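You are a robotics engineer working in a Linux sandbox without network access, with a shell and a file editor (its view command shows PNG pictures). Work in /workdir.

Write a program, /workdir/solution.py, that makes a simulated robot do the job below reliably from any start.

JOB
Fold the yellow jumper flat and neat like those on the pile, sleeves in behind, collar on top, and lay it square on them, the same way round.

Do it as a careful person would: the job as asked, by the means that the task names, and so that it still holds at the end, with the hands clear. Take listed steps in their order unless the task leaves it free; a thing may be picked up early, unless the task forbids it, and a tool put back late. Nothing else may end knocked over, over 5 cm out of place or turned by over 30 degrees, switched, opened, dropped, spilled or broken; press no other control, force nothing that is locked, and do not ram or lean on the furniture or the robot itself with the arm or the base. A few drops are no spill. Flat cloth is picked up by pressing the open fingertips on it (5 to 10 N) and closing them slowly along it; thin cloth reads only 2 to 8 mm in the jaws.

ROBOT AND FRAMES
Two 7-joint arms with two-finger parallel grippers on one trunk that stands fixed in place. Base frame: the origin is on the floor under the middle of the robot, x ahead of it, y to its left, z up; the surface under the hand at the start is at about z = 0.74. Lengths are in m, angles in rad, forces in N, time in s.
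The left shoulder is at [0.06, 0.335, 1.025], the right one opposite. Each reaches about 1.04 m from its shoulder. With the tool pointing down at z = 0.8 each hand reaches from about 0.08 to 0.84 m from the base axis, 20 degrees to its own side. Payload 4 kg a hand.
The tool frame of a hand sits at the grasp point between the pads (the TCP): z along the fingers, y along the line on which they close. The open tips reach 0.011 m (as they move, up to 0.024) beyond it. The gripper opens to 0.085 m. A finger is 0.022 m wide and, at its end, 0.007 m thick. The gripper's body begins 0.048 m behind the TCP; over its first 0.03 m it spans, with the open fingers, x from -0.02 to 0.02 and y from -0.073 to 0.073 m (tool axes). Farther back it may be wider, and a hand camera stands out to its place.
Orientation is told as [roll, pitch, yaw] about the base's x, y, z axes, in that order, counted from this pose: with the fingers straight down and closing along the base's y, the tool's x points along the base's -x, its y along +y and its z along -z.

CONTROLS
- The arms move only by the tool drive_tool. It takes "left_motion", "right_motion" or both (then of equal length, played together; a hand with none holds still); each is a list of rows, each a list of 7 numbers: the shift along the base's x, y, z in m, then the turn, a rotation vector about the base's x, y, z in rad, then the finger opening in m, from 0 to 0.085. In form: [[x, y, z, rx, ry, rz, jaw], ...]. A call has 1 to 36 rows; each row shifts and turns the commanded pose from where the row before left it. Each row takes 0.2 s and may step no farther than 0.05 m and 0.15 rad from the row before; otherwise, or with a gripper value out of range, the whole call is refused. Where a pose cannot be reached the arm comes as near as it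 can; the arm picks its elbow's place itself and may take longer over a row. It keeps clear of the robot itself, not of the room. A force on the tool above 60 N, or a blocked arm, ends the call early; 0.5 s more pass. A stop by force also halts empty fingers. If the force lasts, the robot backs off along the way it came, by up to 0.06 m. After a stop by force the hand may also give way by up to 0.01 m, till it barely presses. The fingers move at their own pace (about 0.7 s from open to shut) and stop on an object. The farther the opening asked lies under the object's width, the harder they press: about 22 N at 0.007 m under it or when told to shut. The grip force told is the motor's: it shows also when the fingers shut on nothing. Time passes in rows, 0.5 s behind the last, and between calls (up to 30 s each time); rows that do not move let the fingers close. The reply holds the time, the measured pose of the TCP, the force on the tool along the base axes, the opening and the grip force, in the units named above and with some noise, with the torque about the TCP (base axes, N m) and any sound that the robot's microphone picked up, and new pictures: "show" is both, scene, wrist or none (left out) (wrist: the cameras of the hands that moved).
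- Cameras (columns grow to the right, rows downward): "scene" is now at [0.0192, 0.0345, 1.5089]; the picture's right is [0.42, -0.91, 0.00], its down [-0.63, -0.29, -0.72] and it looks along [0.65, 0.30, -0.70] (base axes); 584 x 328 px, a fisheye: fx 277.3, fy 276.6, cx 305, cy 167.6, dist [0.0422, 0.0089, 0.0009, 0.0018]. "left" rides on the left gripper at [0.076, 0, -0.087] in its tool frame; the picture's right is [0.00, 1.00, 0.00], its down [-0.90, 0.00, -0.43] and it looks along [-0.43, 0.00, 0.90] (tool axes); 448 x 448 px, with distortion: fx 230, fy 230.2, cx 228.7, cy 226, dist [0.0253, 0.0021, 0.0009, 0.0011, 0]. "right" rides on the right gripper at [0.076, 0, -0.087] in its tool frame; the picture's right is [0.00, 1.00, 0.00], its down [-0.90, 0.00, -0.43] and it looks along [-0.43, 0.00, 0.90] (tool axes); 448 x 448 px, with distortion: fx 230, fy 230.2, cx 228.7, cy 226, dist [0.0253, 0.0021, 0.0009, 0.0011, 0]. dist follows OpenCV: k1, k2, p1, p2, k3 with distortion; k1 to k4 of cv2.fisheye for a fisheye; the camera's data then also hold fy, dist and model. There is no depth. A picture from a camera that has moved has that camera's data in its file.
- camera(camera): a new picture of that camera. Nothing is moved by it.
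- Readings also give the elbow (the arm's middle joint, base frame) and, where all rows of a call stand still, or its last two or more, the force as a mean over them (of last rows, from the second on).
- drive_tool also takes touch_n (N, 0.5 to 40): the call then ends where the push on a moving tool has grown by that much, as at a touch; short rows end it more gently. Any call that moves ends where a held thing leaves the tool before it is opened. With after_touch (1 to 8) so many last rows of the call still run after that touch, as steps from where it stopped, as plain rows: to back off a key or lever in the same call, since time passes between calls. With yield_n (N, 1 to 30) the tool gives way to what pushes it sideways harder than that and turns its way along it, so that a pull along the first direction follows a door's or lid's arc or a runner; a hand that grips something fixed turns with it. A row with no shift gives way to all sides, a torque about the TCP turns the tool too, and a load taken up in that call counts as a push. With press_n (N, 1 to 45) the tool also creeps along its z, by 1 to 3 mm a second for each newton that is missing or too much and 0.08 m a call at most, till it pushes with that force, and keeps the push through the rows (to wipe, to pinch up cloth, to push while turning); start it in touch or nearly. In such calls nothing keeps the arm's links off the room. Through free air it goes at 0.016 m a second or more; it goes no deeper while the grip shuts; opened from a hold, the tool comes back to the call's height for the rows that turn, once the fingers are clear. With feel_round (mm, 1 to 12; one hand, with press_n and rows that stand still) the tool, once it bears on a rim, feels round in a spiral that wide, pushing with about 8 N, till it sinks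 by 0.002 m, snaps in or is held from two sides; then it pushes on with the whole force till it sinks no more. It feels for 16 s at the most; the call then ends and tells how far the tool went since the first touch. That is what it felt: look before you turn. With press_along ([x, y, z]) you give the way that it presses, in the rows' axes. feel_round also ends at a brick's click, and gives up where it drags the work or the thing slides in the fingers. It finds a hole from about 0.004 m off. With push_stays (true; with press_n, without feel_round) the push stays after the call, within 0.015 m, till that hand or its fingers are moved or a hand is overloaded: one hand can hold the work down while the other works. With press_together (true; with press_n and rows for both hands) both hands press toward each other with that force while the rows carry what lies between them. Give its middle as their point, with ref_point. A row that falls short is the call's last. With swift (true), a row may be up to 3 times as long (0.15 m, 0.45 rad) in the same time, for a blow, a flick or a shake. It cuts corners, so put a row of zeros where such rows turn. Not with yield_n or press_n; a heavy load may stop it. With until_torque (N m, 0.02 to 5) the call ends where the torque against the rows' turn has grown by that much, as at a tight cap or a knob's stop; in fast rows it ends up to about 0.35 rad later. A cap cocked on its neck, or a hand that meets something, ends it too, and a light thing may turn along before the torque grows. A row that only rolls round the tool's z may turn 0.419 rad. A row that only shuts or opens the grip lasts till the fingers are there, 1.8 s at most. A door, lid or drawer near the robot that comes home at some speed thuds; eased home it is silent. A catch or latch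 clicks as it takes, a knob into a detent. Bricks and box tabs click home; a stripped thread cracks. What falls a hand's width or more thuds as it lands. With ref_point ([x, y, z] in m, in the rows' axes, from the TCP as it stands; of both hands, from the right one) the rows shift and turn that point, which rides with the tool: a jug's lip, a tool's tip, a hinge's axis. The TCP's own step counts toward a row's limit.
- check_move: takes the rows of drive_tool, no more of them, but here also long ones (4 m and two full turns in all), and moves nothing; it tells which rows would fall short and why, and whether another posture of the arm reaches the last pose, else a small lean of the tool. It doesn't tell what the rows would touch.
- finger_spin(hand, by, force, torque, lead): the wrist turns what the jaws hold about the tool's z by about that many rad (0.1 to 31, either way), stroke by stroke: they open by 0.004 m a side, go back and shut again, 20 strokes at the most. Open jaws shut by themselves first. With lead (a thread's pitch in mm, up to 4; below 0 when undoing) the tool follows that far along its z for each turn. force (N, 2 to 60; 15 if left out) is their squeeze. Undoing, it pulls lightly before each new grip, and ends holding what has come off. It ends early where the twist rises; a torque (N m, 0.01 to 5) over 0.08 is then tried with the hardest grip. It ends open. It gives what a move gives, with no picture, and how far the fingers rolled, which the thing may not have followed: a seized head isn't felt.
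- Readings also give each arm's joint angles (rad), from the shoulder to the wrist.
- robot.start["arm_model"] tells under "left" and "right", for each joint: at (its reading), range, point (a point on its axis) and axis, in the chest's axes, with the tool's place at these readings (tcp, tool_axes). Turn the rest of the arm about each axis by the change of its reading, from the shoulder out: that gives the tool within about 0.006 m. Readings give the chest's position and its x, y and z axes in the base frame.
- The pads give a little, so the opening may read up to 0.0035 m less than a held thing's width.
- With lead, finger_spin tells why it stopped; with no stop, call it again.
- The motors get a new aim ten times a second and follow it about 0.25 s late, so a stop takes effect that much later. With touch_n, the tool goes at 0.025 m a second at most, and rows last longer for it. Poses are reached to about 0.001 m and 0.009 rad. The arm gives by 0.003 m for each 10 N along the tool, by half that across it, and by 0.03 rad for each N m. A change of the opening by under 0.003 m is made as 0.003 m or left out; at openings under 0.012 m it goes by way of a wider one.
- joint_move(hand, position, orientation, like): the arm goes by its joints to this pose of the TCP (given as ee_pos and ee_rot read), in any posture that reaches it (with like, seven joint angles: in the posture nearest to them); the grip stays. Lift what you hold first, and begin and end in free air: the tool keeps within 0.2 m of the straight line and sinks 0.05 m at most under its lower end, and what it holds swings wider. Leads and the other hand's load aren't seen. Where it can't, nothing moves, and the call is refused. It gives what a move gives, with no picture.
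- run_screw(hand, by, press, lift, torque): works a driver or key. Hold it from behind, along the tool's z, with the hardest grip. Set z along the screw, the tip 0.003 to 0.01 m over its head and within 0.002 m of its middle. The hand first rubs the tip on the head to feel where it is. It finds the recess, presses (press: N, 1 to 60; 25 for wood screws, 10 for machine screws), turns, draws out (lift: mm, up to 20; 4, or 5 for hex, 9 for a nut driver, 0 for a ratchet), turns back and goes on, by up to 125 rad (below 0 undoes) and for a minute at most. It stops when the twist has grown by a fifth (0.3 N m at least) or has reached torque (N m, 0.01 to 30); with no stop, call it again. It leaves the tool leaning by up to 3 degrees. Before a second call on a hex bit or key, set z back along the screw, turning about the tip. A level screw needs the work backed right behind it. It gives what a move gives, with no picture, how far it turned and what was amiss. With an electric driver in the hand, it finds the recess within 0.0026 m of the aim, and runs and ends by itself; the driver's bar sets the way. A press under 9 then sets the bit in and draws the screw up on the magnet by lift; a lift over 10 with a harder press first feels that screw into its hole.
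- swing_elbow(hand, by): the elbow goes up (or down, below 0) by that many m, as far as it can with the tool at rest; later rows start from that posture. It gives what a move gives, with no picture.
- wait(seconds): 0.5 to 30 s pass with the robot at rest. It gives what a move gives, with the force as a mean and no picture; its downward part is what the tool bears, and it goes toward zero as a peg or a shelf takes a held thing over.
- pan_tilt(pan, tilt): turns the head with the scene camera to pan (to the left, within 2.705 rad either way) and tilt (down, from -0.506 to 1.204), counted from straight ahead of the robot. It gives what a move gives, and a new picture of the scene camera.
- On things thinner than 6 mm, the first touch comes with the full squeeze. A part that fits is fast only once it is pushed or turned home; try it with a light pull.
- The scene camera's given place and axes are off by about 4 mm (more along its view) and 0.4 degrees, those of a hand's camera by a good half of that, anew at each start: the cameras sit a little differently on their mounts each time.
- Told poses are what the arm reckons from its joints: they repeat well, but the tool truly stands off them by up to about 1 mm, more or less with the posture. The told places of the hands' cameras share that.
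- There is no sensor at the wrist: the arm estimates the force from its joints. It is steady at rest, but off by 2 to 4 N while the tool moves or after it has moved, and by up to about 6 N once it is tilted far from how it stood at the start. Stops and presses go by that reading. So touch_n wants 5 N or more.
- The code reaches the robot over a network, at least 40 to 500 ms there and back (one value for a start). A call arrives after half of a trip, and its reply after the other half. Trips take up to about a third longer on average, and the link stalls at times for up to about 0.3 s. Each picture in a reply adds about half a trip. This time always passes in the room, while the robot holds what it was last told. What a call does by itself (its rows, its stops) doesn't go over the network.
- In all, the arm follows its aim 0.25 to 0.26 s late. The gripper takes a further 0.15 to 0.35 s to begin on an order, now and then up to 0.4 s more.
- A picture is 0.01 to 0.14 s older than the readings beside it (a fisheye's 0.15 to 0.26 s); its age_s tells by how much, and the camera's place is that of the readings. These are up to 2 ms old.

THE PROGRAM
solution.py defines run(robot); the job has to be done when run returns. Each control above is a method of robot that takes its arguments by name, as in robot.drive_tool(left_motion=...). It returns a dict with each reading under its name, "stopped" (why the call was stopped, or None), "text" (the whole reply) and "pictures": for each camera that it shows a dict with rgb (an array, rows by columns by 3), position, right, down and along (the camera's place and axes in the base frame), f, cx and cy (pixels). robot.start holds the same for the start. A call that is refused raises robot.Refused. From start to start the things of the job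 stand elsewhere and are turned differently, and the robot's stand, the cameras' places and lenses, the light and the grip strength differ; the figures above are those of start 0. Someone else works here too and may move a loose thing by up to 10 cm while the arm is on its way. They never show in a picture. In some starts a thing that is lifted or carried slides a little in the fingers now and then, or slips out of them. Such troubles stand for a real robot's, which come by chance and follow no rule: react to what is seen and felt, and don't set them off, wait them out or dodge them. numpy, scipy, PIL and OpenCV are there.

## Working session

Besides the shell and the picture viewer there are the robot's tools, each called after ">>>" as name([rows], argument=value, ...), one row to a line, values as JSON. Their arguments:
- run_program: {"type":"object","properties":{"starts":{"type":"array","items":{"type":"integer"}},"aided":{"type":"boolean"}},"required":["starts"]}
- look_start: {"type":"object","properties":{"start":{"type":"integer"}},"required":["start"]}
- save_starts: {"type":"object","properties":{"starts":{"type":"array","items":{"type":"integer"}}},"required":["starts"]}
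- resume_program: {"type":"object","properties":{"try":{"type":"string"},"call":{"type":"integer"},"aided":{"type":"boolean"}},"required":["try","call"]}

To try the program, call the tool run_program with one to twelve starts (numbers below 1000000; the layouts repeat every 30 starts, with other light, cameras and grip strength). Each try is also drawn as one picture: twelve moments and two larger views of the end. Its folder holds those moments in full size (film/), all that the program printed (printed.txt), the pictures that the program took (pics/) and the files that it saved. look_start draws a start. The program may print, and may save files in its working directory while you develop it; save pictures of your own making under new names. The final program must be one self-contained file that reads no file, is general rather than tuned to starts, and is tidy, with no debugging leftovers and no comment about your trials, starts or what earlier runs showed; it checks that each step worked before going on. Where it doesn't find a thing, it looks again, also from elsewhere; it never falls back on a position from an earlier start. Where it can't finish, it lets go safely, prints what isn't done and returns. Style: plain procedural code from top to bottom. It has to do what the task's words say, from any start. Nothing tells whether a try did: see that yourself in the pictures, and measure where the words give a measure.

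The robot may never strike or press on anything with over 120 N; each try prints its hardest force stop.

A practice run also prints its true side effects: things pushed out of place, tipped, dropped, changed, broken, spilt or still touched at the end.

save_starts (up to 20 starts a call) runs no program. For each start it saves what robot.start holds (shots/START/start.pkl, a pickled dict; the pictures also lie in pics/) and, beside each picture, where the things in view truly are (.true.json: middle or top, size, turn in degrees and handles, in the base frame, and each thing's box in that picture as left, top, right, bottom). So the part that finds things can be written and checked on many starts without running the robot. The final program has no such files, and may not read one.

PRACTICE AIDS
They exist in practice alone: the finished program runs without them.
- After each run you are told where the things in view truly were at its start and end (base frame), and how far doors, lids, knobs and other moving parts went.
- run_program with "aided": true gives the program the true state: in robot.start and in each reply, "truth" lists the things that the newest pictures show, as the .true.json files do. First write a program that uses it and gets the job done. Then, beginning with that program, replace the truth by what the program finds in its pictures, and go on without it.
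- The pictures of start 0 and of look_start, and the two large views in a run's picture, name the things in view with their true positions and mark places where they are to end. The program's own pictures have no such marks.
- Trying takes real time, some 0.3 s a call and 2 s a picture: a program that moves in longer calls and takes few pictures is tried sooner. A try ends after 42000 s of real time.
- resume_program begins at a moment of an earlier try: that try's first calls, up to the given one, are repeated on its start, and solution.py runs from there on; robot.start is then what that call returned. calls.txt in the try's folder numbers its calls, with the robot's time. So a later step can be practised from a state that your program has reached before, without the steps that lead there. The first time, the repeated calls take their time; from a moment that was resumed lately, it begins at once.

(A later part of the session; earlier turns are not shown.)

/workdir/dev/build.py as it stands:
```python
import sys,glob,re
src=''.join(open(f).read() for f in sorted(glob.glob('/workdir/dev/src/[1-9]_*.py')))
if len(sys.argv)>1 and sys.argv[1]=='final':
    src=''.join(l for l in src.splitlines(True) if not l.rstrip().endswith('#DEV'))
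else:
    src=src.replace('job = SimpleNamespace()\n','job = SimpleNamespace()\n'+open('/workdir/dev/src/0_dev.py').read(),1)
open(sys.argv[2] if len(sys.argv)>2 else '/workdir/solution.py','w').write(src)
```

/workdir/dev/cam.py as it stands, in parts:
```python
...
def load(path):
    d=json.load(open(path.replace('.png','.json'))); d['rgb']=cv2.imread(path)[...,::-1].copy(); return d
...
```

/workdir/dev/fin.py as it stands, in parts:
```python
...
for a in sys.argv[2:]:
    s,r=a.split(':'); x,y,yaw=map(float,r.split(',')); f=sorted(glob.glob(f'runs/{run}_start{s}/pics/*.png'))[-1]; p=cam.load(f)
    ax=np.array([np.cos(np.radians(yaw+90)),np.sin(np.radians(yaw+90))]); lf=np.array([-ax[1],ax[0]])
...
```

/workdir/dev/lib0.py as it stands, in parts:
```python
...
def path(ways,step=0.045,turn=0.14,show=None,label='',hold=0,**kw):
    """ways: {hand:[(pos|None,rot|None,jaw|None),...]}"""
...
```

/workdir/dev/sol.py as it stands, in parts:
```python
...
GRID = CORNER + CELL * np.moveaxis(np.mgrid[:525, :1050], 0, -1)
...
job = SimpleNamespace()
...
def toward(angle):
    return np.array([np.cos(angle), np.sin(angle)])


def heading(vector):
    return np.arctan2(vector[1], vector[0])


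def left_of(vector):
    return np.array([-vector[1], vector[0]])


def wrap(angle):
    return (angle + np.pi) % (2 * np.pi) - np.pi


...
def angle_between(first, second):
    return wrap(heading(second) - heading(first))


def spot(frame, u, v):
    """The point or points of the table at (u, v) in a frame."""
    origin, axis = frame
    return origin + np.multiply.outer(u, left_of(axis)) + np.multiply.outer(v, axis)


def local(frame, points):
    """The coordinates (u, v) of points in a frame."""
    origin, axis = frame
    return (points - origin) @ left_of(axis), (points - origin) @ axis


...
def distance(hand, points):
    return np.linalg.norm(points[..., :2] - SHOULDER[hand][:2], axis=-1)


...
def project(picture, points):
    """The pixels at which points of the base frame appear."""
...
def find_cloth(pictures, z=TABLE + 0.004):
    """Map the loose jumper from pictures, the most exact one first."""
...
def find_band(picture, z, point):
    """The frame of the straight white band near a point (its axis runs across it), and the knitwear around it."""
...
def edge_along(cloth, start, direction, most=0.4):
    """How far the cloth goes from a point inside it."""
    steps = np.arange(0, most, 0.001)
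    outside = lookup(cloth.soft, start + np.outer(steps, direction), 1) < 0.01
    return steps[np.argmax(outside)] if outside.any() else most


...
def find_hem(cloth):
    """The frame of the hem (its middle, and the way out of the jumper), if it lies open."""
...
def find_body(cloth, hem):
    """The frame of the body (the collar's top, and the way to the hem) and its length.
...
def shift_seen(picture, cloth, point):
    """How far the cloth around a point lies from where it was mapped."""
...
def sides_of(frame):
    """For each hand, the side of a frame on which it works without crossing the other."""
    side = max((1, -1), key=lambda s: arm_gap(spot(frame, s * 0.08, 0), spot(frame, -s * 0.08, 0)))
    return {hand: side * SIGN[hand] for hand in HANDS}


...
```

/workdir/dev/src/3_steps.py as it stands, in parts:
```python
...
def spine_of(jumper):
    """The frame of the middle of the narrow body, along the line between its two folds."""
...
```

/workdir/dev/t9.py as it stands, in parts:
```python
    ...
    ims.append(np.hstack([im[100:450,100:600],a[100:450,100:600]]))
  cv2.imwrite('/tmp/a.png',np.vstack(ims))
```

```bash
cd /workdir; cat dev/mock.py; grep -n "DEV" dev/src/[1-4]*.py | cut -c1-200
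```

```text
# kinematic mock with a drawn scene: finds plain bugs and unreachable rows
import sys,os,pickle,glob,json,traceback; sys.path.insert(0,'/workdir/dev'); os.makedirs('/tmp/mock',exist_ok=True); os.chdir('/tmp/mock')
import sol; from sol import *
sol.keep=lambda *a:None; sol.draw=lambda *a:None
class R:
    class Refused(Exception): pass
    def __init__(s,i):
        s.start=pickle.load(open(f'/workdir/shots/{i}/start.pkl','rb'))
        t=json.load(open(glob.glob(f'/workdir/shots/{i}/pics/*scene.true.json')[0])); t=t['things'] if isinstance(t,dict) else t
        h=[x for x in t if x['name']=='yellow jumper'][0]; p=max([x for x in t if 'folded' in x['name']],key=lambda x:x['centre'][2])
        s.pile=(np.array(p['centre'][:2]),toward(np.radians(p['yaw']+90))); find_table([s.start['pictures']['scene']]); P=GRID[job.table]; s.lo,s.hi=P.min(0),P.max(0)
        if s.hi[1]-s.lo[1]<1.1: s.hi[1]=s.lo[1]+1.2
        s.p={k:np.array(s.start[k+'_ee_pos']) for k in HANDS}; s.q={k:Rotation.from_euler('xyz',s.start[k+'_ee_rot']) for k in HANDS}; s.g={k:.085 for k in HANDS}
        s.scene=dict(s.start['pictures']['scene']); s.t=0; s.worst={}; s.near={}; s.awake=0; s.band=None
        f=(np.array(h['centre'][:2]),s.pile[1]); s.shape(f,[(.09,.09),(-.07,.09),(-.07,.08),(-.15,.08),(-.15,.03),(-.07,.03),(-.07,-.09),(.09,-.09)])
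    def shape(s,f,pts): s.poly=np.array([spot(f,*q) for q in pts])
    def sym(s,f,pts): s.shape(f,pts+[(-u,v) for u,v in pts[::-1]])
    def render(s,pic):
        H,W=pic['rgb'].shape[:2]; x,y=np.meshgrid((np.arange(W)-pic['cx'])/pic['f'],(np.arange(H)-pic['cy'])/pic['fy']); r=np.hypot(x,y)+1e-9
        if pic['model']=='fisheye':
            t=r/(1+.042*r*r); t=r/(1+.042*t*t+.009*t**4); d=np.stack([x/r*np.sin(t),y/r*np.sin(t),np.cos(t)],-1)
        else: k=1+pic['dist'][0]*r*r*.95; d=np.stack([x/k,y/k,x*0+1],-1)
        d=d@np.array([pic['right'],pic['down'],pic['along']]); hit=lambda z:pic['position'][:2]+d[...,:2]*((z-pic['position'][2])/np.minimum(d[...,2],-1e-3))[...,None]
        im=np.full((H,W,3),40,np.uint8); P=hit(TABLE); im[((P>s.lo)&(P<s.hi)).all(-1)]=(85,130,105)
        m=np.zeros(GRID.shape[:2],np.uint8); cv2.fillPoly(m,[((s.poly-CORNER)/CELL)[:,::-1].round().astype(np.int32)],1); im[lookup(m,hit(TABLE+.004))>0]=(175,130,50)
        if s.band:
            u,v=local(s.band,hit(.752)); im[(abs(u)<.08)&((abs(abs(v+.015)-.026)<.003)|(abs(v+.015)/.019+abs(u%.031-.0155)/.014<1))]=(225,210,180)
        for z in (.745,.76,.775,.791):
            u,v=local(s.pile,hit(z)); im[np.maximum(abs(u),abs(v))<.084]=(175,130,50)
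        im[(abs(u)<.084)&((abs(abs(v+.015)-.026)<.003)|(abs(v+.015)/.019+abs(u%.031-.0155)/.014<1))]=(225,210,180)
        for k in HANDS:
            if s.g[k]==0 and s.p[k][2]>1.4:
                a=project(pic,np.array([s.p[k]-[0,0,.3],s.p[k]-[0,0,.7]])).astype(int); cv2.line(im,tuple(a[0].tolist()),tuple(a[1].tolist()),(175,130,50),12)
        return dict(pic,rgb=im)
    def pic(s,c):
        if c=='scene': return s.render(s.scene)
        T=s.q[c].as_matrix()@np.diag([-1,1,-1.]); return s.render(dict(s.start['pictures'][c],position=s.p[c]+T@[.076,0,-.087],right=T@[0,1,0],down=T@unit([-.9,0,-.43]),along=T@unit([-.43,0,.9])))
    def reply(s,cams=()):
        r=dict(stopped=None,text='',time_s=s.t,pictures={c:s.pic(c) for c in cams})
        for k in HANDS: r.update({k+'_ee_pos':s.p[k].tolist(),k+'_ee_rot':s.q[k].as_euler('xyz').tolist(),k+'_force':[0,0,8*(s.p[k][2]<.775)],k+'_finger_gap':max(s.g[k],.003),k+'_finger_force':20,k+'_joint angles':[0,.5,0,1.3,0,1.3,0]})
        return r
    def balls(s,k):
        T=s.q[k].as_matrix()@np.diag([-1,1,-1.]); w=.042+s.g[k]*.36
        B=np.array([[0,0,.012,.012],[0,w-.02,-.06,.024],[0,.02-w,-.06,.024],[0,0,-.1,.045],[.076,.028,-.097,.02],[.076,-.028,-.097,.02]]+[[0,0,-z,.047] for z in (.16,.22,.28,.31)])
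        P=s.p[k]+B[:,:3]@T.T; w=P[-1]-SHOULDER[k]; d=np.linalg.norm(w); el=np.arcsin(w[2]/d)-np.arccos(np.clip((d*d+.314**2-.42**2)/(2*d*.314),-1,1))
        f=np.r_[unit(w[:2])*np.cos(el),np.sin(el)]; return np.r_[P,P[-1]-np.outer([.08,.16,.24,.31],f)],np.r_[B[:,3],[.05]*4],d
    def drive_tool(s,show='none',**kw):
        M={k:kw[k+'_motion'] for k in HANDS if k+'_motion' in kw}; n=len(next(iter(M.values()))); assert 1<=n<=36; c=caller(3)
        if 0 in s.g.values(): s.awake+=n*.2+.8
        for i in range(n):
            for k in M:
                r=np.array(M[k][i]); assert np.linalg.norm(r[:3])<=(.15 if kw.get('swift') else .05) and np.linalg.norm(r[3:6])<=(.45 if kw.get('swift') else .15) and 0<=r[6]<=.085,r
                s.p[k]=s.p[k]+r[:3]; s.q[k]=Rotation.from_rotvec(r[3:6])*s.q[k]; s.g[k]=r[6]
            A,B=s.balls('left'),s.balls('right'); gap=(np.linalg.norm(A[0][:,None]-B[0],axis=-1)-A[1][:,None]-B[1]).min()
            if gap<.012: s.near[c+' arms']=min(s.near.get(c+' arms',1),round(gap,3))
            for k,(P,rad,d) in zip(HANDS,(A,B)):
                if d>.728: s.worst[c]=max(s.worst.get(c,0),round(d,3))
                u,v=local(s.pile,P[:,:2]); g=(np.hypot(np.hypot(np.maximum(abs(u)-.1,0),np.maximum(abs(v)-.1,0)),np.maximum(P[:,2]-.791,0))-rad)[c.startswith(('lay_on_pile','clear_pile')):].min()
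                if g<.005: s.near[c+' pile']=min(s.near.get(c+' pile',1),round(g,3))
                g=(P[1:,2]-rad[1:]).min()-TABLE
                if g<.005: s.near[c+' table']=min(s.near.get(c+' table',1),round(g,3))
        s.t+=n*.2+.5; return s.reply({'none':[],'wrist':list(M),'scene':['scene']}[show] if show=='wrist' and 'close_on' not in c else [])
    def joint_move(s,hand,position,orientation,like): s.p[hand]=np.array(position); s.q[hand]=Rotation.from_euler('xyz',orientation); return s.reply()
    def pan_tilt(s,pan,tilt):
        a=np.r_[toward(pan)*np.cos(tilt),-np.sin(tilt)]; r=np.r_[-left_of(toward(pan)),0]; s.scene.update(along=a,right=r,down=np.cross(a,r)); return s.reply()
    def camera(s,camera): return dict(pictures={camera:s.pic(camera)})
def caller(k):
    f=sys._getframe(k-1)
    while f.f_code.co_name in('move','carry','<dictcomp>','<listcomp>'): f=f.f_back
    n=f.f_code.co_name
    while f.f_code.co_name in('pinch','turn_over','let_go','pinch_end','close_on','_co','new','press_on','hover'): f=f.f_back
    return n if n==f.f_code.co_name else f.f_code.co_name+'.'+n
def after(name,fn):
    if not hasattr(sol,name): return
    old=getattr(sol,name)
    def new(*a,**k): r=old(*a,**k); fn(r,*a); return r
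    setattr(sol,name,new)
L={}
exec(open('/workdir/dev/hooks.py').read())
for i in map(int,sys.argv[1:]):
    open('log.txt','w'); rb=R(i)
    try: sol.run(rb)
    except Exception: traceback.print_exc()
    print(i,'t',round(rb.t),'held',round(rb.awake),'far',{k:float(v) for k,v in rb.worst.items()},'near',{k:float(v) for k,v in rb.near.items()})
dev/src/1_base.py:216:    if show == "none": show = DEV.shows.get(caller(), "none")  #DEV
dev/src/1_base.py:225:        note(reply, ways)  #DEV
dev/src/1_base.py:290:        note(job.reply, [hand])  #DEV
dev/src/2_vision.py:111:                           chart=chart,  #DEV
dev/src/2_vision.py:134:    keep(picture, "scene")  #DEV
dev/src/2_vision.py:165:    log("pile", job.pile)  #DEV
dev/src/2_vision.py:202:        heights()  #DEV
dev/src/2_vision.py:206:            draw(cloth)  #DEV
dev/src/2_vision.py:258:    log("hem", best.x, "score", -best.fun)  #DEV
dev/src/2_vision.py:308:    log("body", *frame_of(change), "moved", change, -misfit(change))  #DEV
dev/src/2_vision.py:322:    log("packet", frame, size, "fill", fill, band and (np.array(local(frame, band[0])), angle_between(frame[1], band[1])))  #DEV
dev/src/2_vision.py:339:    log("shift", shifts[best], "agreement", agreement[best])  #DEV
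dev/src/2_vision.py:412:    log("place", min(options, key=lambda option: option[0]))  #DEV
dev/src/2_vision.py:447:    log("better", frame, goal, staying, cost)  #DEV
dev/src/3_steps.py:67:    if caller() == "pat_down" or traceback.extract_stack()[-2].name == "pat_down": r = move(ways, show="wrist"); heights(); return r  #DEV
dev/src/3_steps.py:101:    log("GRIP", *["%s %.1f lean %.2f yaw off %.2f" % (h[0], 1000 * job.reply[h + "_finger_gap"], np.linalg.norm(tilt_of(g.turn)), wrap(yaw_of(g.turn) - g.yaw)) for h, g in grips
dev/src/3_steps.py:203:    log("SETBACK", setback)  #DEV
dev/src/3_steps.py:209:            log("SETBACK again", hindrance)  #DEV
dev/src/3_steps.py:247:        log("trail", length, v.min())  #DEV
dev/src/3_steps.py:257:    log("cuffs", place)  #DEV
dev/src/3_steps.py:296:    log("open short", 2 * length - far)  #DEV
dev/src/3_steps.py:329:                log("body", body, length, "white", cloth.white.sum() * CELL ** 2)  #DEV
dev/src/3_steps.py:404:    log("side", side, 1000 * widths[::2])  #DEV
dev/src/3_steps.py:426:    log("sleeve", side, np.array(local(jumper.body, point)), hand, swing)  #DEV
dev/src/3_steps.py:470:    log("spine", slope, offset, 1000 * left[::2], 1000 * right[::2])  #DEV
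dev/src/3_steps.py:485:    log("top", top, "hem", hem)  #DEV
dev/src/3_steps.py:561:        log("hem left", hand, left)  #DEV
dev/src/3_steps.py:583:        u += DEV.V.get("off", 0) * (DEV.attempt == 0)  #DEV
dev/src/3_steps.py:589:    log("lay", back, pitch, turn)  #DEV
dev/src/3_steps.py:592:    if DEV.V.pop("drop", 0): move({"left": [(None, None, 0.02)] * 3 + [(None, None, 0.0)] * 3})  #DEV
dev/src/3_steps.py:646:        log("final", np.array(local(job.pile, frame[0])), angle_between(job.pile[1], axis), "overhang", overhang, np.percentile(local(job.pile, knit), [0.2, 99.8], axis=1).T.rav
dev/src/3_steps.py:682:    DEV.V = variant(); log(DEV.V); DEV.attempt = -1  #DEV
dev/src/3_steps.py:685:            DEV.attempt += 1  #DEV
dev/src/3_steps.py:686:            if DEV.attempt >= DEV.V.get("tries", 2): break  #DEV
dev/src/3_steps.py:690:            if DEV.attempt and (DEV.V.get("off") or DEV.V.get("short")): break  #DEV
dev/src/3_steps.py:704:    side_views()  #DEV
dev/src/3_steps.py:705:    print("real", round(time.time() - DEV.t0))  #DEV
dev/src/4_var.py:1:VARIANTS = {}  #DEV
```

```bash
cd /workdir; cat > /tmp/y.py <<'EOF'
import sys,glob,json,cv2,numpy as np; sys.path.insert(0,'/workdir/dev'); sys.path.insert(0,'/workdir'); import cam, solution as S
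from types import SimpleNamespace as N
def L(f):
    p=cam.load(f)
    for k in ('position','right','down','along'): p[k]=np.array(p[k])
    return p
PILES=dict(a.split(':') for a in "180:.539,.082,-74 182:.63,-.343,-100 184:.536,-.083,-91 187:.595,-.391,-77 189:.374,.22,-93 191:.449,-.005,-91 194:.74,.49,95 196:.505,-.406,-87 200:.487,.026,-55 205:.536,-.478,-59 207:.516,-.029,-86 209:.553,-.028,-70 211:.512,-.242,-87 213:.515,.145,-77 215:.604,.484,70 216:.471,-.343,-113 218:.576,-.051,-61 223:.451,.055,-97 224:.74,.49,95 225:.571,.061,-72 227:.691,.31,86 232:.385,-.313,-82 236:.575,-.008,-107 254:.74,.49,95".split())
ims=[]
def rect(p,fr,z,u=.13,v0=-.23,v1=.23,res=.001):
    V,U=np.meshgrid(np.arange(v1,v0,-res),np.arange(u,-u,-res),indexing='ij'); P=S.spot(fr,U,V)
    uv=S.project(p,np.dstack([P,U*0+z])); im=cv2.remap(p['rgb'],uv[...,0],uv[...,1],cv2.INTER_CUBIC)[...,::-1].copy()
    return im
for d in sorted(glob.glob('runs/02[34]_start*')):
    s=d.split('start')[1]; x,y,yaw=map(float,PILES[s].split(',')); S.job.pile=(np.array([x,y]),S.toward(np.radians(yaw+90)))
    fs=sorted(glob.glob(d+'/pics/*.png')); names=[f.split('_')[-1][:-4] for f in fs]; nums=[int(f.split('/')[-1][:3]) for f in fs]
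    # half fold: scene, wrist, hand, other hand (different call), scene
    c=[i for i in range(len(fs)-5) if names[i]=='scene' and 'scene' not in names[i+1:i+4] and names[i+4]=='scene' and names[i+2]!=names[i+3] and nums[i+2]!=nums[i+3]]
    i=c[-1]; top,h1,h2,pk=L(fs[i+1]),L(fs[i+2]),L(fs[i+3]),L(fs[i+6])
    S.job.table=np.linalg.norm(S.GRID-top['position'][:2],axis=-1)<0.42
    cl=S.find_cloth([top,L(fs[i])]); m=cl.points.mean(0); ax=np.linalg.eigh(np.cov(cl.points.T))[1][:,1]
    if (GW:=S.GRID[cl.white]).size: ax=ax*np.sign((m-GW.mean(0))@ax)
    tp=S.edge_along(cl,m,-ax); j=N(cloth=cl,body=(m-tp*ax,ax),length=.36); mid=S.spine_of(j); ax=mid[1]
    t,h=(np.median([S.edge_along(cl,S.spot(mid,u,0),q*ax) for u in(-.04,0,.04)]) for q in(-1,1))
    e=[S.edge_along(cl,S.spot(mid,u,0),-ax) for u in(.058,-.058)]; v=.027-np.mean(e); collar=h+.01+(S.LENGTH-t-h)/3
    sides=S.sides_of(mid); out=''
    for name,p in((names[i+2],h1),(names[i+3],h2)):
        pt=S.spot(mid,sides[name]*.058,v); sh=S.shift_seen(p,cl,pt); g=S.spot(mid,sides[name]*.062,collar-t-v)
        out+=' | %s%+d sh %+3.0f %+3.0f reach %.2f>%.2f'%(name[0],sides[name],1000*sh@S.left_of(ax),1000*sh@ax,S.distance(name,pt),S.distance(name,g))
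    S.job.table=np.linalg.norm(S.GRID-S.spot(mid,0,.09),axis=-1)<0.2
    c2=S.find_cloth([pk],S.TABLE+.012); band,_=S.find_band(pk,S.TABLE+.025,S.spot(mid,0,.09)); 
    bu,bv=S.local(mid,band[0]); sl=S.wrap(2*S.angle_between(ax,band[1]))/2
    print(s,'ax %4.0f'%np.degrees(S.heading(ax)),'e %.0f %.0f'%(1000*e[0],1000*e[1]),out,'|| band u %+3.0f v %+3.0f sl %+.3f'%(1000*bu,1000*bv,sl))
    a,b=rect(top,mid,S.TABLE+.008),rect(pk,mid,S.TABLE+.015,v0=-.03)
    im=np.vstack([b,a]); im[::6,130]=(255,0,0); im[::6,45]=(255,0,0); im[::6,215]=(255,0,0); cv2.putText(im,s,(4,14),0,.5,(0,0,255),1); ims.append(im)
cv2.imwrite('/tmp/a.png',np.vstack([np.hstack(ims[i:i+8]) for i in range(0,24,8)]))
EOF
python3 /tmp/y.py
```

```text
180 ax    7 e 180 184  | r-1 sh  +0  -2 reach 0.70>0.92 | l+1 sh  -5  -5 reach 0.34>0.66 || band u  +9 v +88 sl +0.198
182 ax  -37 e 178 188  | r-1 sh  -5  +4 reach 0.66>0.72 | l+1 sh -15  +6 reach 0.45>0.75 || band u  +4 v +93 sl -0.092
184 ax   -7 e 181 182  | r-1 sh  +2  -4 reach 0.62>0.79 | l+1 sh  -4  +2 reach 0.34>0.65 || band u  -2 v +85 sl +0.021
187 ax  -37 e 174 189  | r-1 sh  -2  +1 reach 0.66>0.72 | l+1 sh -10  +7 reach 0.46>0.74 || band u  +3 v +76 sl +0.024
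189 ax  -18 e 180 183  | r-1 sh  -1  -2 reach 0.80>0.87 | l+1 sh  -1  -4 reach 0.37>0.62 || band u  +6 v +78 sl +0.021
191 ax  -15 e 180 184  | r-1 sh  +0  +0 reach 0.64>0.78 | l+1 sh  -6  -0 reach 0.34>0.65 || band u  +2 v +82 sl +0.042
194 ax  177 e 176 187  | l-1 sh  -4  -6 reach 0.66>0.39 | r+1 sh  -4  +2 reach 0.65>0.39 || band u  -3 v +77 sl -0.176
196 ax   16 e 186 183  | l+1 sh  +0  +0 reach 0.48>0.69 | r-1 sh  +5  +4 reach 0.43>0.75 || band u  +2 v +92 sl +0.136
200 ax  -10 e 181 184  | r-1 sh  -2  -2 reach 0.67>0.83 | l+1 sh -10 -10 reach 0.34>0.65 || band u +10 v +90 sl +0.249
205 ax   32 e 180 185  | l+1 sh  +2  +1 reach 0.60>0.69 | r-1 sh  +9  +1 reach 0.42>0.72 || band u  -2 v +71 sl +0.113
207 ax  -12 e 182 185  | r-1 sh  -2  +2 reach 0.64>0.79 | l+1 sh -13  -5 reach 0.33>0.64 || band u  +5 v +79 sl +0.161
209 ax   -0 e 180 181  | r-1 sh  +0  +2 reach 0.64>0.84 | l+1 sh  -2  +0 reach 0.34>0.65 || band u  +2 v +76 sl +0.180
211 ax   -1 e 183 181  | r-1 sh  +2  -2 reach 0.47>0.73 | l+1 sh  -2  +4 reach 0.43>0.71 || band u  +0 v +86 sl -0.031
213 ax   10 e 175 183  | r-1 sh  -5  -5 reach 0.74>0.95 | l+1 sh  -5  -9 reach 0.32>0.61 || band u  +7 v +83 sl +0.089
215 ax  179 e 175 186  | r+1 sh  +2  +4 reach 0.66>0.40 | l-1 sh +14  -4 reach 0.66>0.38 || band u  +3 v +86 sl +0.156
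216 ax  -20 e 173 176  | r-1 sh  +3  +3 reach 0.59>0.73 | l+1 sh  -8  +7 reach 0.40>0.71 || band u  +4 v +95 sl -0.049
218 ax  -14 e 183 183  | r-1 sh  +0  +2 reach 0.66>0.82 | l+1 sh -13  -1 reach 0.40>0.71 || band u  +1 v +87 sl +0.212
223 ax   -4 e 162 155  | r-1 sh  +2  -0 reach 0.66>0.82 | l+1 sh  -2  +0 reach 0.35>0.63 || band u  +8 v +80 sl +0.163
224 ax  179 e 177 189  | l-1 sh  -4  +0 reach 0.67>0.40 | r+1 sh  -4  -6 reach 0.67>0.40 || band u  -5 v +90 sl -0.042
225 ax   10 e 177 178  | r-1 sh  +0  +0 reach 0.67>0.90 | l+1 sh  +1  +4 reach 0.34>0.64 || band u  -5 v +89 sl +0.217
227 ax  179 e 184 178  | l-1 sh  -2  -2 reach 0.65>0.39 | r+1 sh  +2  +2 reach 0.65>0.39 || band u  -1 v +76 sl -0.109
232 ax   -7 e 171 185  | r-1 sh  -0  -2 reach 0.52>0.73 | l+1 sh  +3  +6 reach 0.38>0.68 || band u  +3 v +93 sl -0.134
236 ax  -18 e 185 184  | r-1 sh  +3  +1 reach 0.67>0.80 | l+1 sh -16  +3 reach 0.38>0.69 || band u  +3 v +86 sl +0.005
254 ax -179 e 173 179  | r+1 sh  +6  -2 reach 0.65>0.40 | l-1 sh +10  -6 reach 0.64>0.38 || band u +10 v +80 sl +0.127
```

View /tmp/a.png

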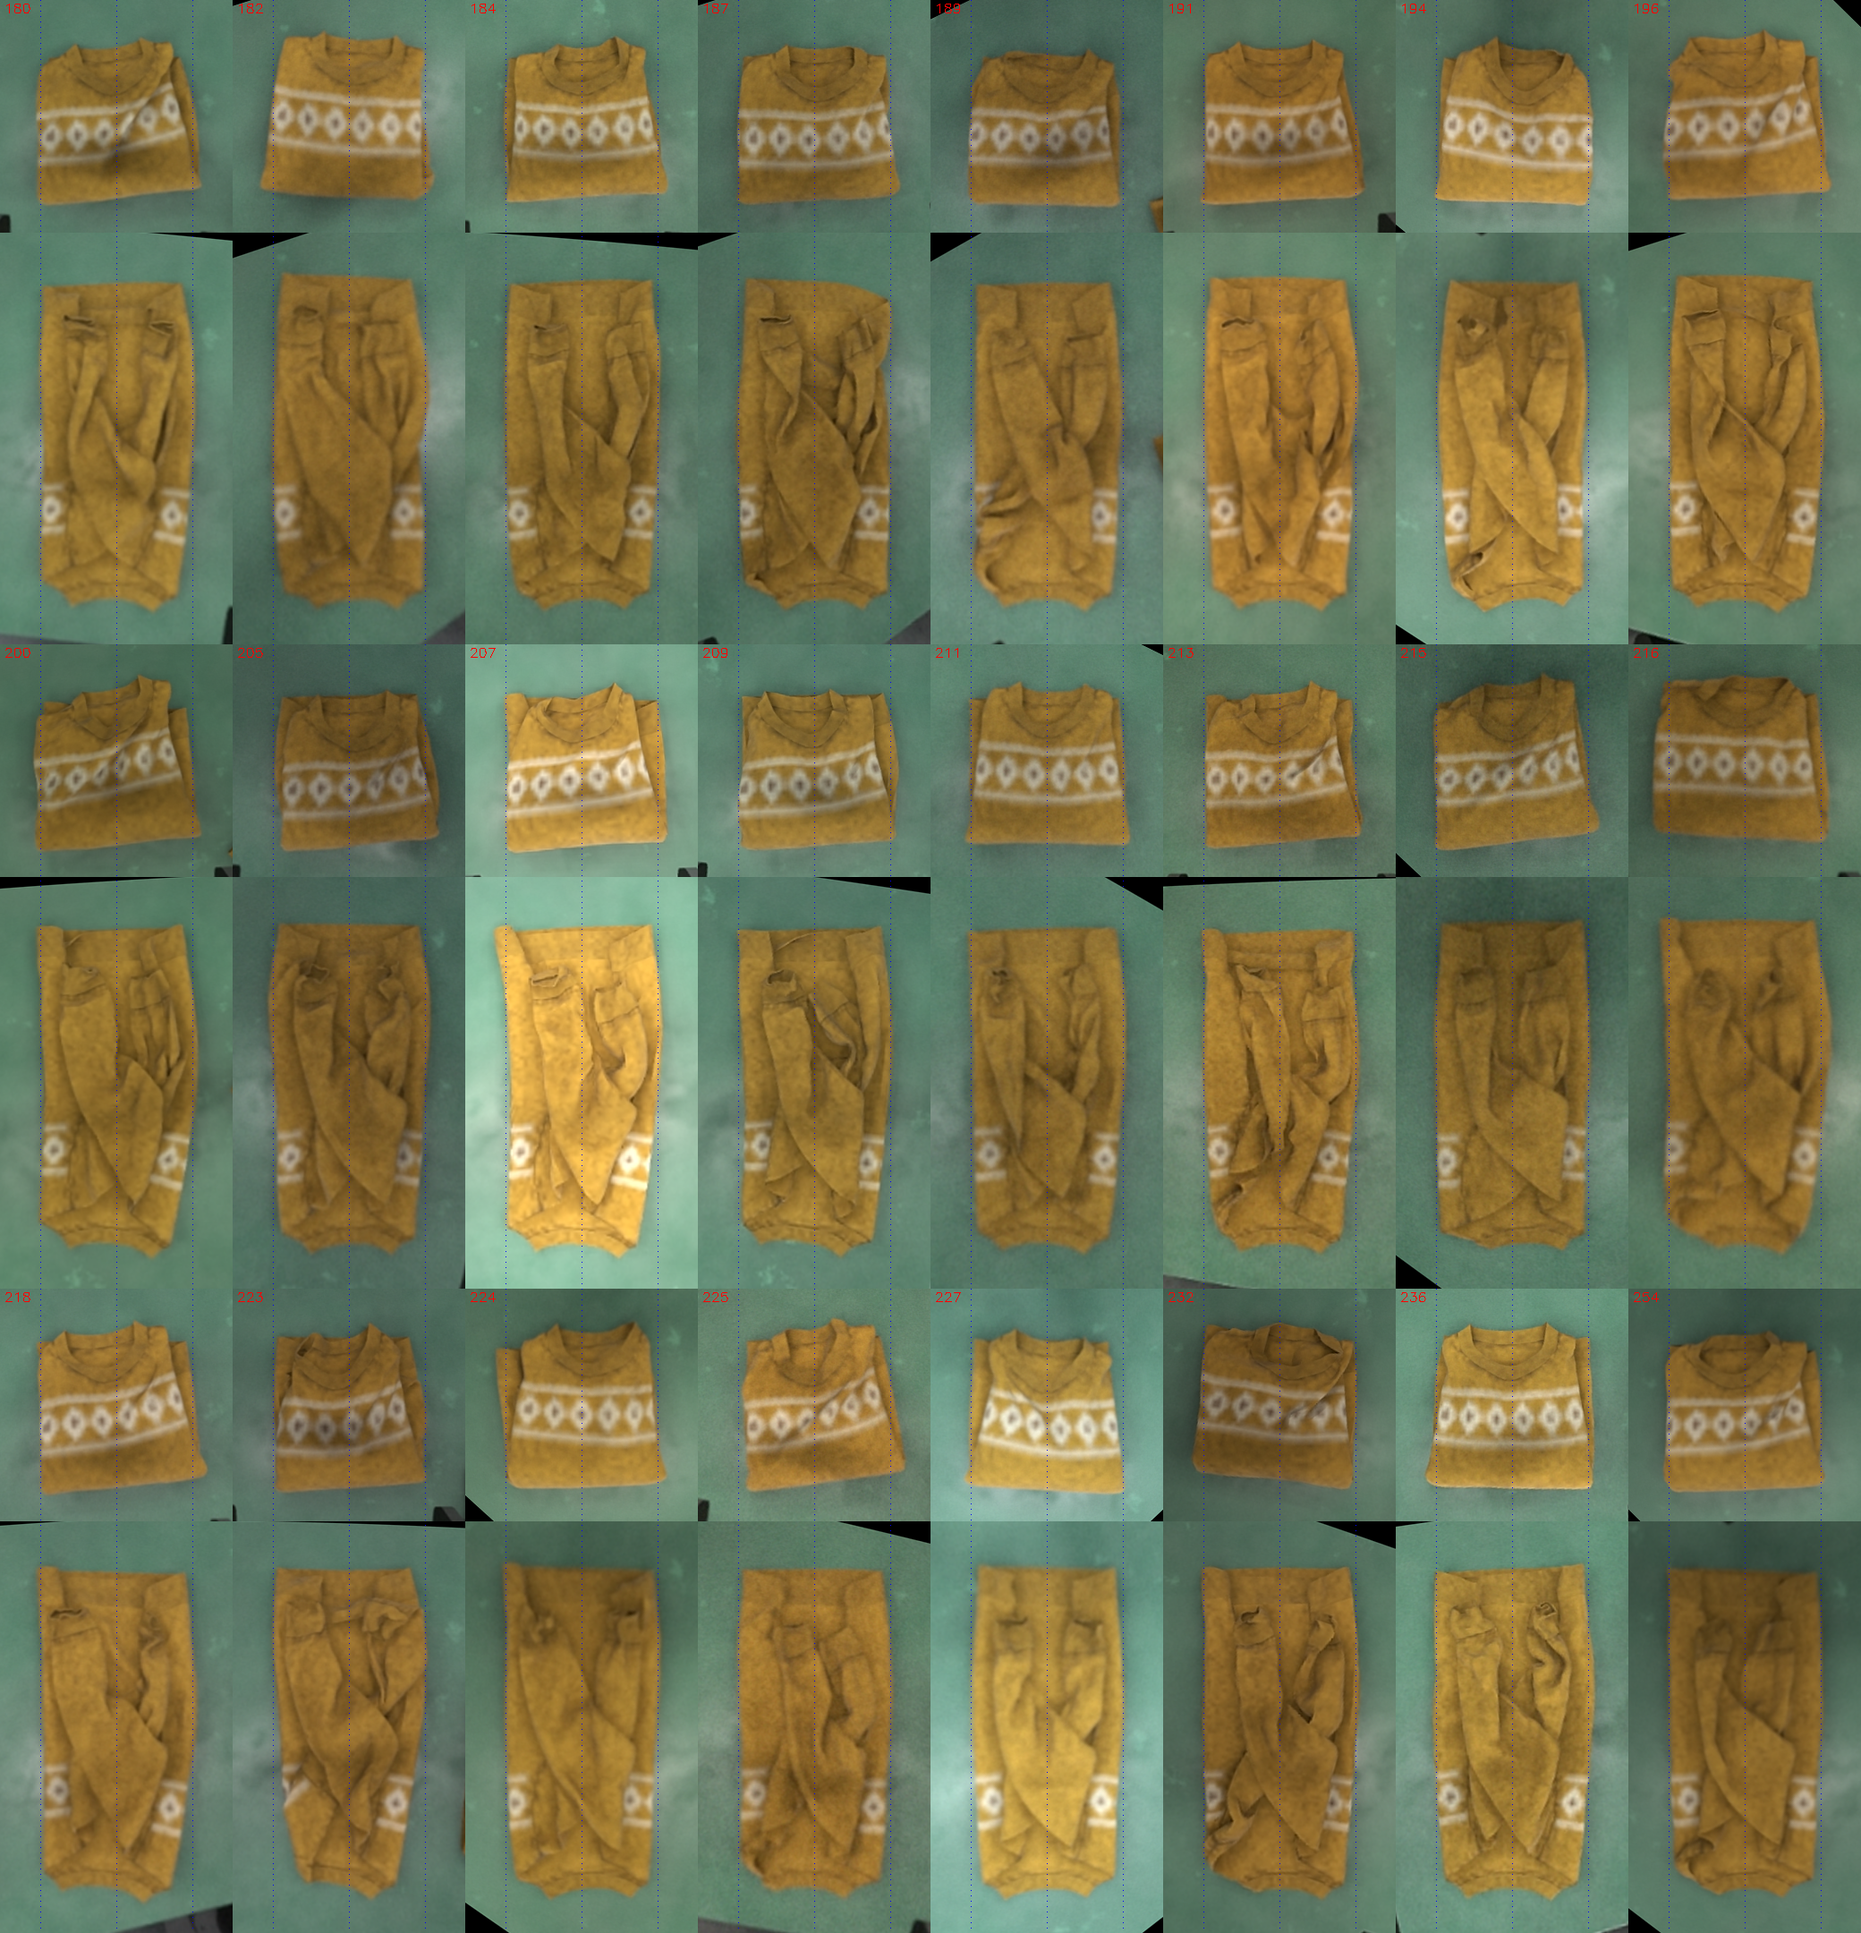

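```bash
cd /workdir; python3 /tmp/y.py > /tmp/y.txt; python3 - <<'EOF'
import re,numpy as np
R=[]
for l in open('/tmp/y.txt'):
    h=re.findall(r'[lr]([+-]1) sh +([+-]\d+) +([+-]\d+) reach ([\d.]+)>([\d.]+)',l); h=np.array(h,float); sl=float(l.split('sl')[-1]); e=list(map(float,re.search(r' e (\d+) (\d+)',l).groups()))
    far=np.interp(h[:,4],[.74,.83],[0,1])
    R.append([-h[0,0]*-1, (-h[:,0]*far).sum(), -h[1,0]*(h[1,2]-h[0,2])/10, 1, sl])
R=np.array(R)
for cols in ([0,1],[0,1,3],[0,1,2],[0,1,2,3]):
    c,*_=np.linalg.lstsq(R[:,cols],R[:,-1],rcond=None); print(cols,c.round(3),'rms',(R[:,cols]@c-R[:,-1]).std().round(3),'raw',np.sqrt((R[:,-1]**2).mean()).round(3))
EOF
cat dev/pq.py; python3 dev/fin.py 024 224:.74,.49,95 254:.74,.49,95; cat runs/024_start254/printed.txt
```

```text
[0, 1] [0.088 0.259] rms 0.063 raw 0.135
[0, 1, 3] [0.099 0.24  0.028] rms 0.062 raw 0.135
[0, 1, 2] [0.085 0.253 0.016] rms 0.062 raw 0.135
[0, 1, 2, 3] [0.095 0.212 0.044 0.041] rms 0.059 raw 0.135
#!/usr/bin/env python3
import sys,subprocess
subprocess.run(['python3','/workdir/dev/build.py'])
open('/workdir/solution.py','a').write(f'''

def run(robot):
    job.robot, job.position, job.turn, job.end_yaw, job.over_pile = robot, {{}}, {{}}, {{}}, False
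    job.opening = {{hand: WIDE_OPEN for hand in HANDS}}
    take_readings(robot.start)
    job.middle = np.array([0.63, 0.08]); hand = "right"
    position, turn, _ = parking(hand)
    print(np.round(job.reply[hand + "_joint angles"], 2))
    for start, end in {sys.argv[1]}:
        if any(start): move({{hand: [(position + start[:3], tool_turn(yaw_of(turn), start[3] * toward(yaw_of(turn))), None)]}})
        before = np.round(job.reply[hand + "_joint angles"], 1)
        goal = position + end
        plain = [-SIGN[hand] * azimuth(hand, goal), 0.5, 0.0, 1.3, 0.0, 1.3, 0.0]
        try:
            take_readings(robot.joint_move(hand=hand, position=goal.tolist(), like=plain, orientation=turn.as_euler("xyz").tolist()), [hand])
            print(start, end, before, "OK", np.round(job.reply[hand + "_joint angles"], 1), job.reply["time_s"]); return
        except robot.Refused as r: print(start, end, before, r)
''')
224 u -89..106 v -91..80 size 194 x 171
254 u -87..93 v -89..90 size 180 x 179
The jumper lies folded on the pile.
```

View /workdir/runs/024_start254/film.png

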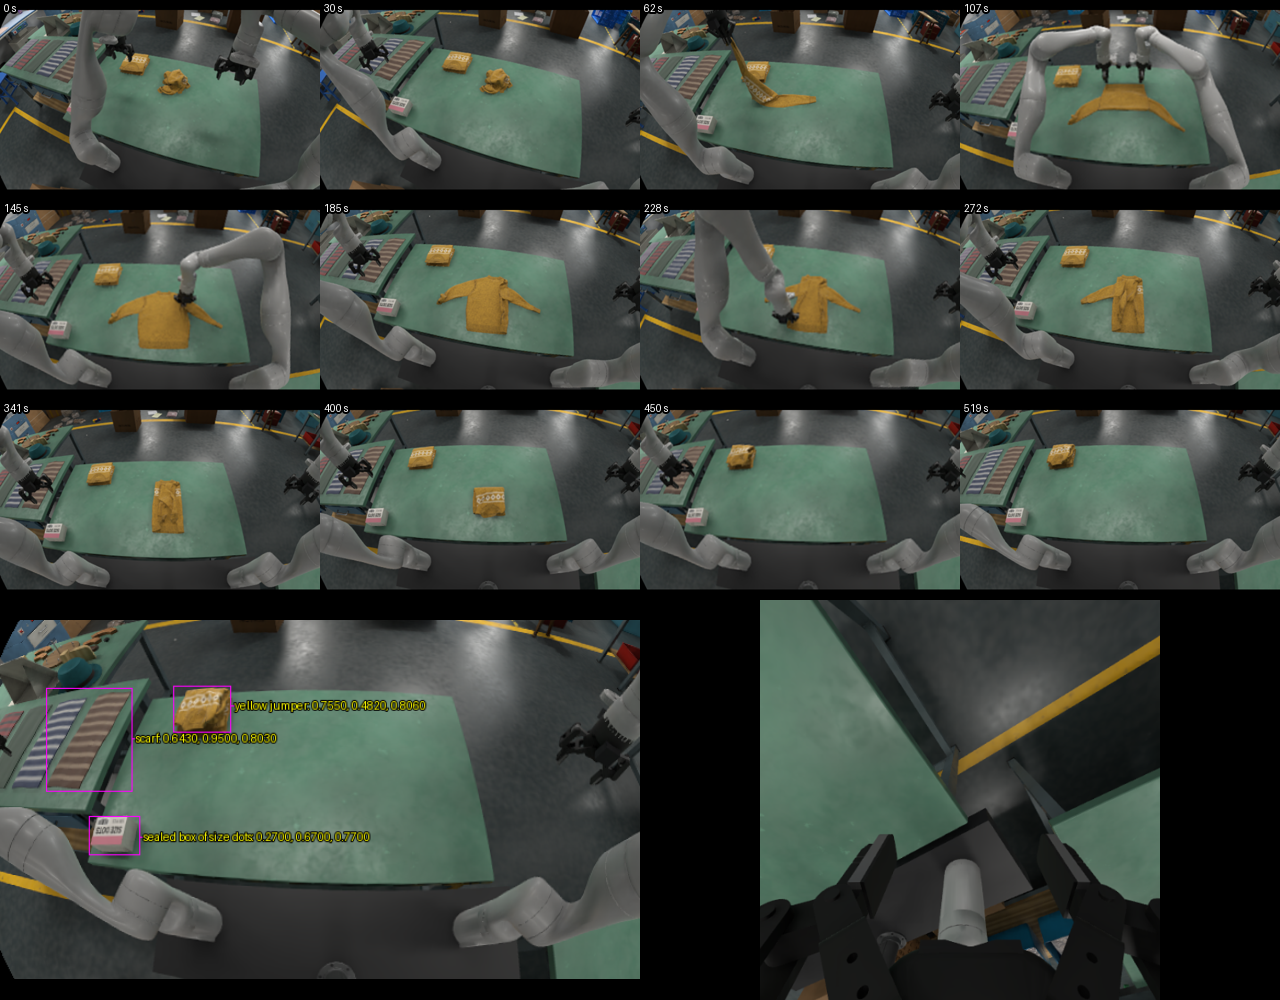

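```bash
cd /workdir; python3 /tmp/x.py; cat > /tmp/z.py <<'EOF'
import sys,glob,json,cv2,numpy as np; sys.path.insert(0,'/workdir/dev'); sys.path.insert(0,'/workdir'); import cam, solution as S
def L(f):
    p=cam.load(f)
    for k in ('position','right','down','along'): p[k]=np.array(p[k])
    return p
rows=[]
for d in sys.argv[1:]:
    d=glob.glob('runs/0[2-9]?_start'+d)[-1]; s=d.split('start')[1]; S.job.pile=(np.array([2.,2.]),np.array([1.,0]))
    fs=sorted(glob.glob(d+'/pics/*.png')); names=[f.split('_')[-1][:-4] for f in fs]
    looks=[i for i in range(1,len(fs)) if names[i-1]=='scene' and names[i]!='scene' and L(fs[i])['position'][2]>S.TABLE+.36]
    hs=[L(fs[i])['position'][2]-S.TABLE for i in looks]
    k=max(j for j,h in enumerate(hs) if h>.47); looks=looks[k:k+7]
    p=L(fs[looks[0]]); S.job.table=np.linalg.norm(S.GRID-p['position'][:2],axis=-1)<0.6
    cl=S.find_cloth([p]); hem=S.find_hem(cl); body,ln=S.find_body(cl,hem); ims=[]
    for i in looks:
        V,U=np.meshgrid(np.arange(.4,-.02,-.0014),np.arange(.18,-.18,-.0014),indexing='ij'); p=L(fs[i])
        uv=S.project(p,np.dstack([S.spot(body,U,V),U*0+S.TABLE+.004])); im=cv2.remap(p['rgb'],uv[...,0],uv[...,1],cv2.INTER_CUBIC)[...,::-1].copy()
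        for u in (.085,-.085): im[::5,int((.18-u)/.0014)]=(255,0,0)
        cv2.putText(im,s+' '+fs[i][-13:-4],(4,14),0,.45,(0,0,255),1); ims.append(im)
    ims+=[ims[0]*0]*(7-len(ims)); rows.append(np.hstack(ims))
cv2.imwrite('/tmp/a.png',np.vstack(rows))
EOF
python3 /tmp/z.py 200 207 218 224 209 211 191
```

```text
180 size 182 x 172 band u +8 v -7 slant +0.112 collar +18
182 size 184 x 182 band u +6 v -8 slant -0.021 collar +4
184 size 175 x 171 band u -3 v -10 slant -0.053 collar -8
187 size 174 x 173 band u +2 v -17 slant +0.017 collar +4
189 size 167 x 172 band u +7 v -7 slant +0.045 collar +11
191 size 177 x 174 band u +1 v -11 slant -0.004 collar +1
194 size 170 x 176 band u -1 v -15 slant -0.170 collar -17
196 size 178 x 180 band u +5 v -9 slant +0.114 collar +15
200 size 180 x 180 band u +7 v -7 slant +0.151 collar +20
205 size 179 x 172 band u +7 v -20 slant +0.036 collar +10
207 size 176 x 175 band u +8 v -11 slant +0.106 collar +17
209 size 175 x 172 band u +6 v -15 slant +0.106 collar +16
211 size 175 x 177 band u +0 v -10 slant -0.050 collar -4
213 size 171 x 171 band u +8 v -9 slant +0.058 collar +13
215 size 175 x 178 band u +1 v -12 slant +0.032 collar +3
216 size 194 x 180 band u -1 v -8 slant -0.025 collar -3
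218 size 177 x 177 band u +1 v -10 slant +0.121 collar +12
223 size 169 x 173 band u +9 v -14 slant +0.100 collar +18
224 size 174 x 179 band u -8 v -7 slant -0.157 collar -22
225 size 174 x 176 band u +4 v -13 slant +0.113 collar +14
227 size 171 x 173 band u -2 v -16 slant -0.108 collar -11
232 size 178 x 173 band u -1 v -10 slant -0.034 collar -4
236 size 183 x 179 band u +4 v -11 slant +0.043 collar +8
254 size 175 x 173 band u +8 v -12 slant +0.093 collar +16
```

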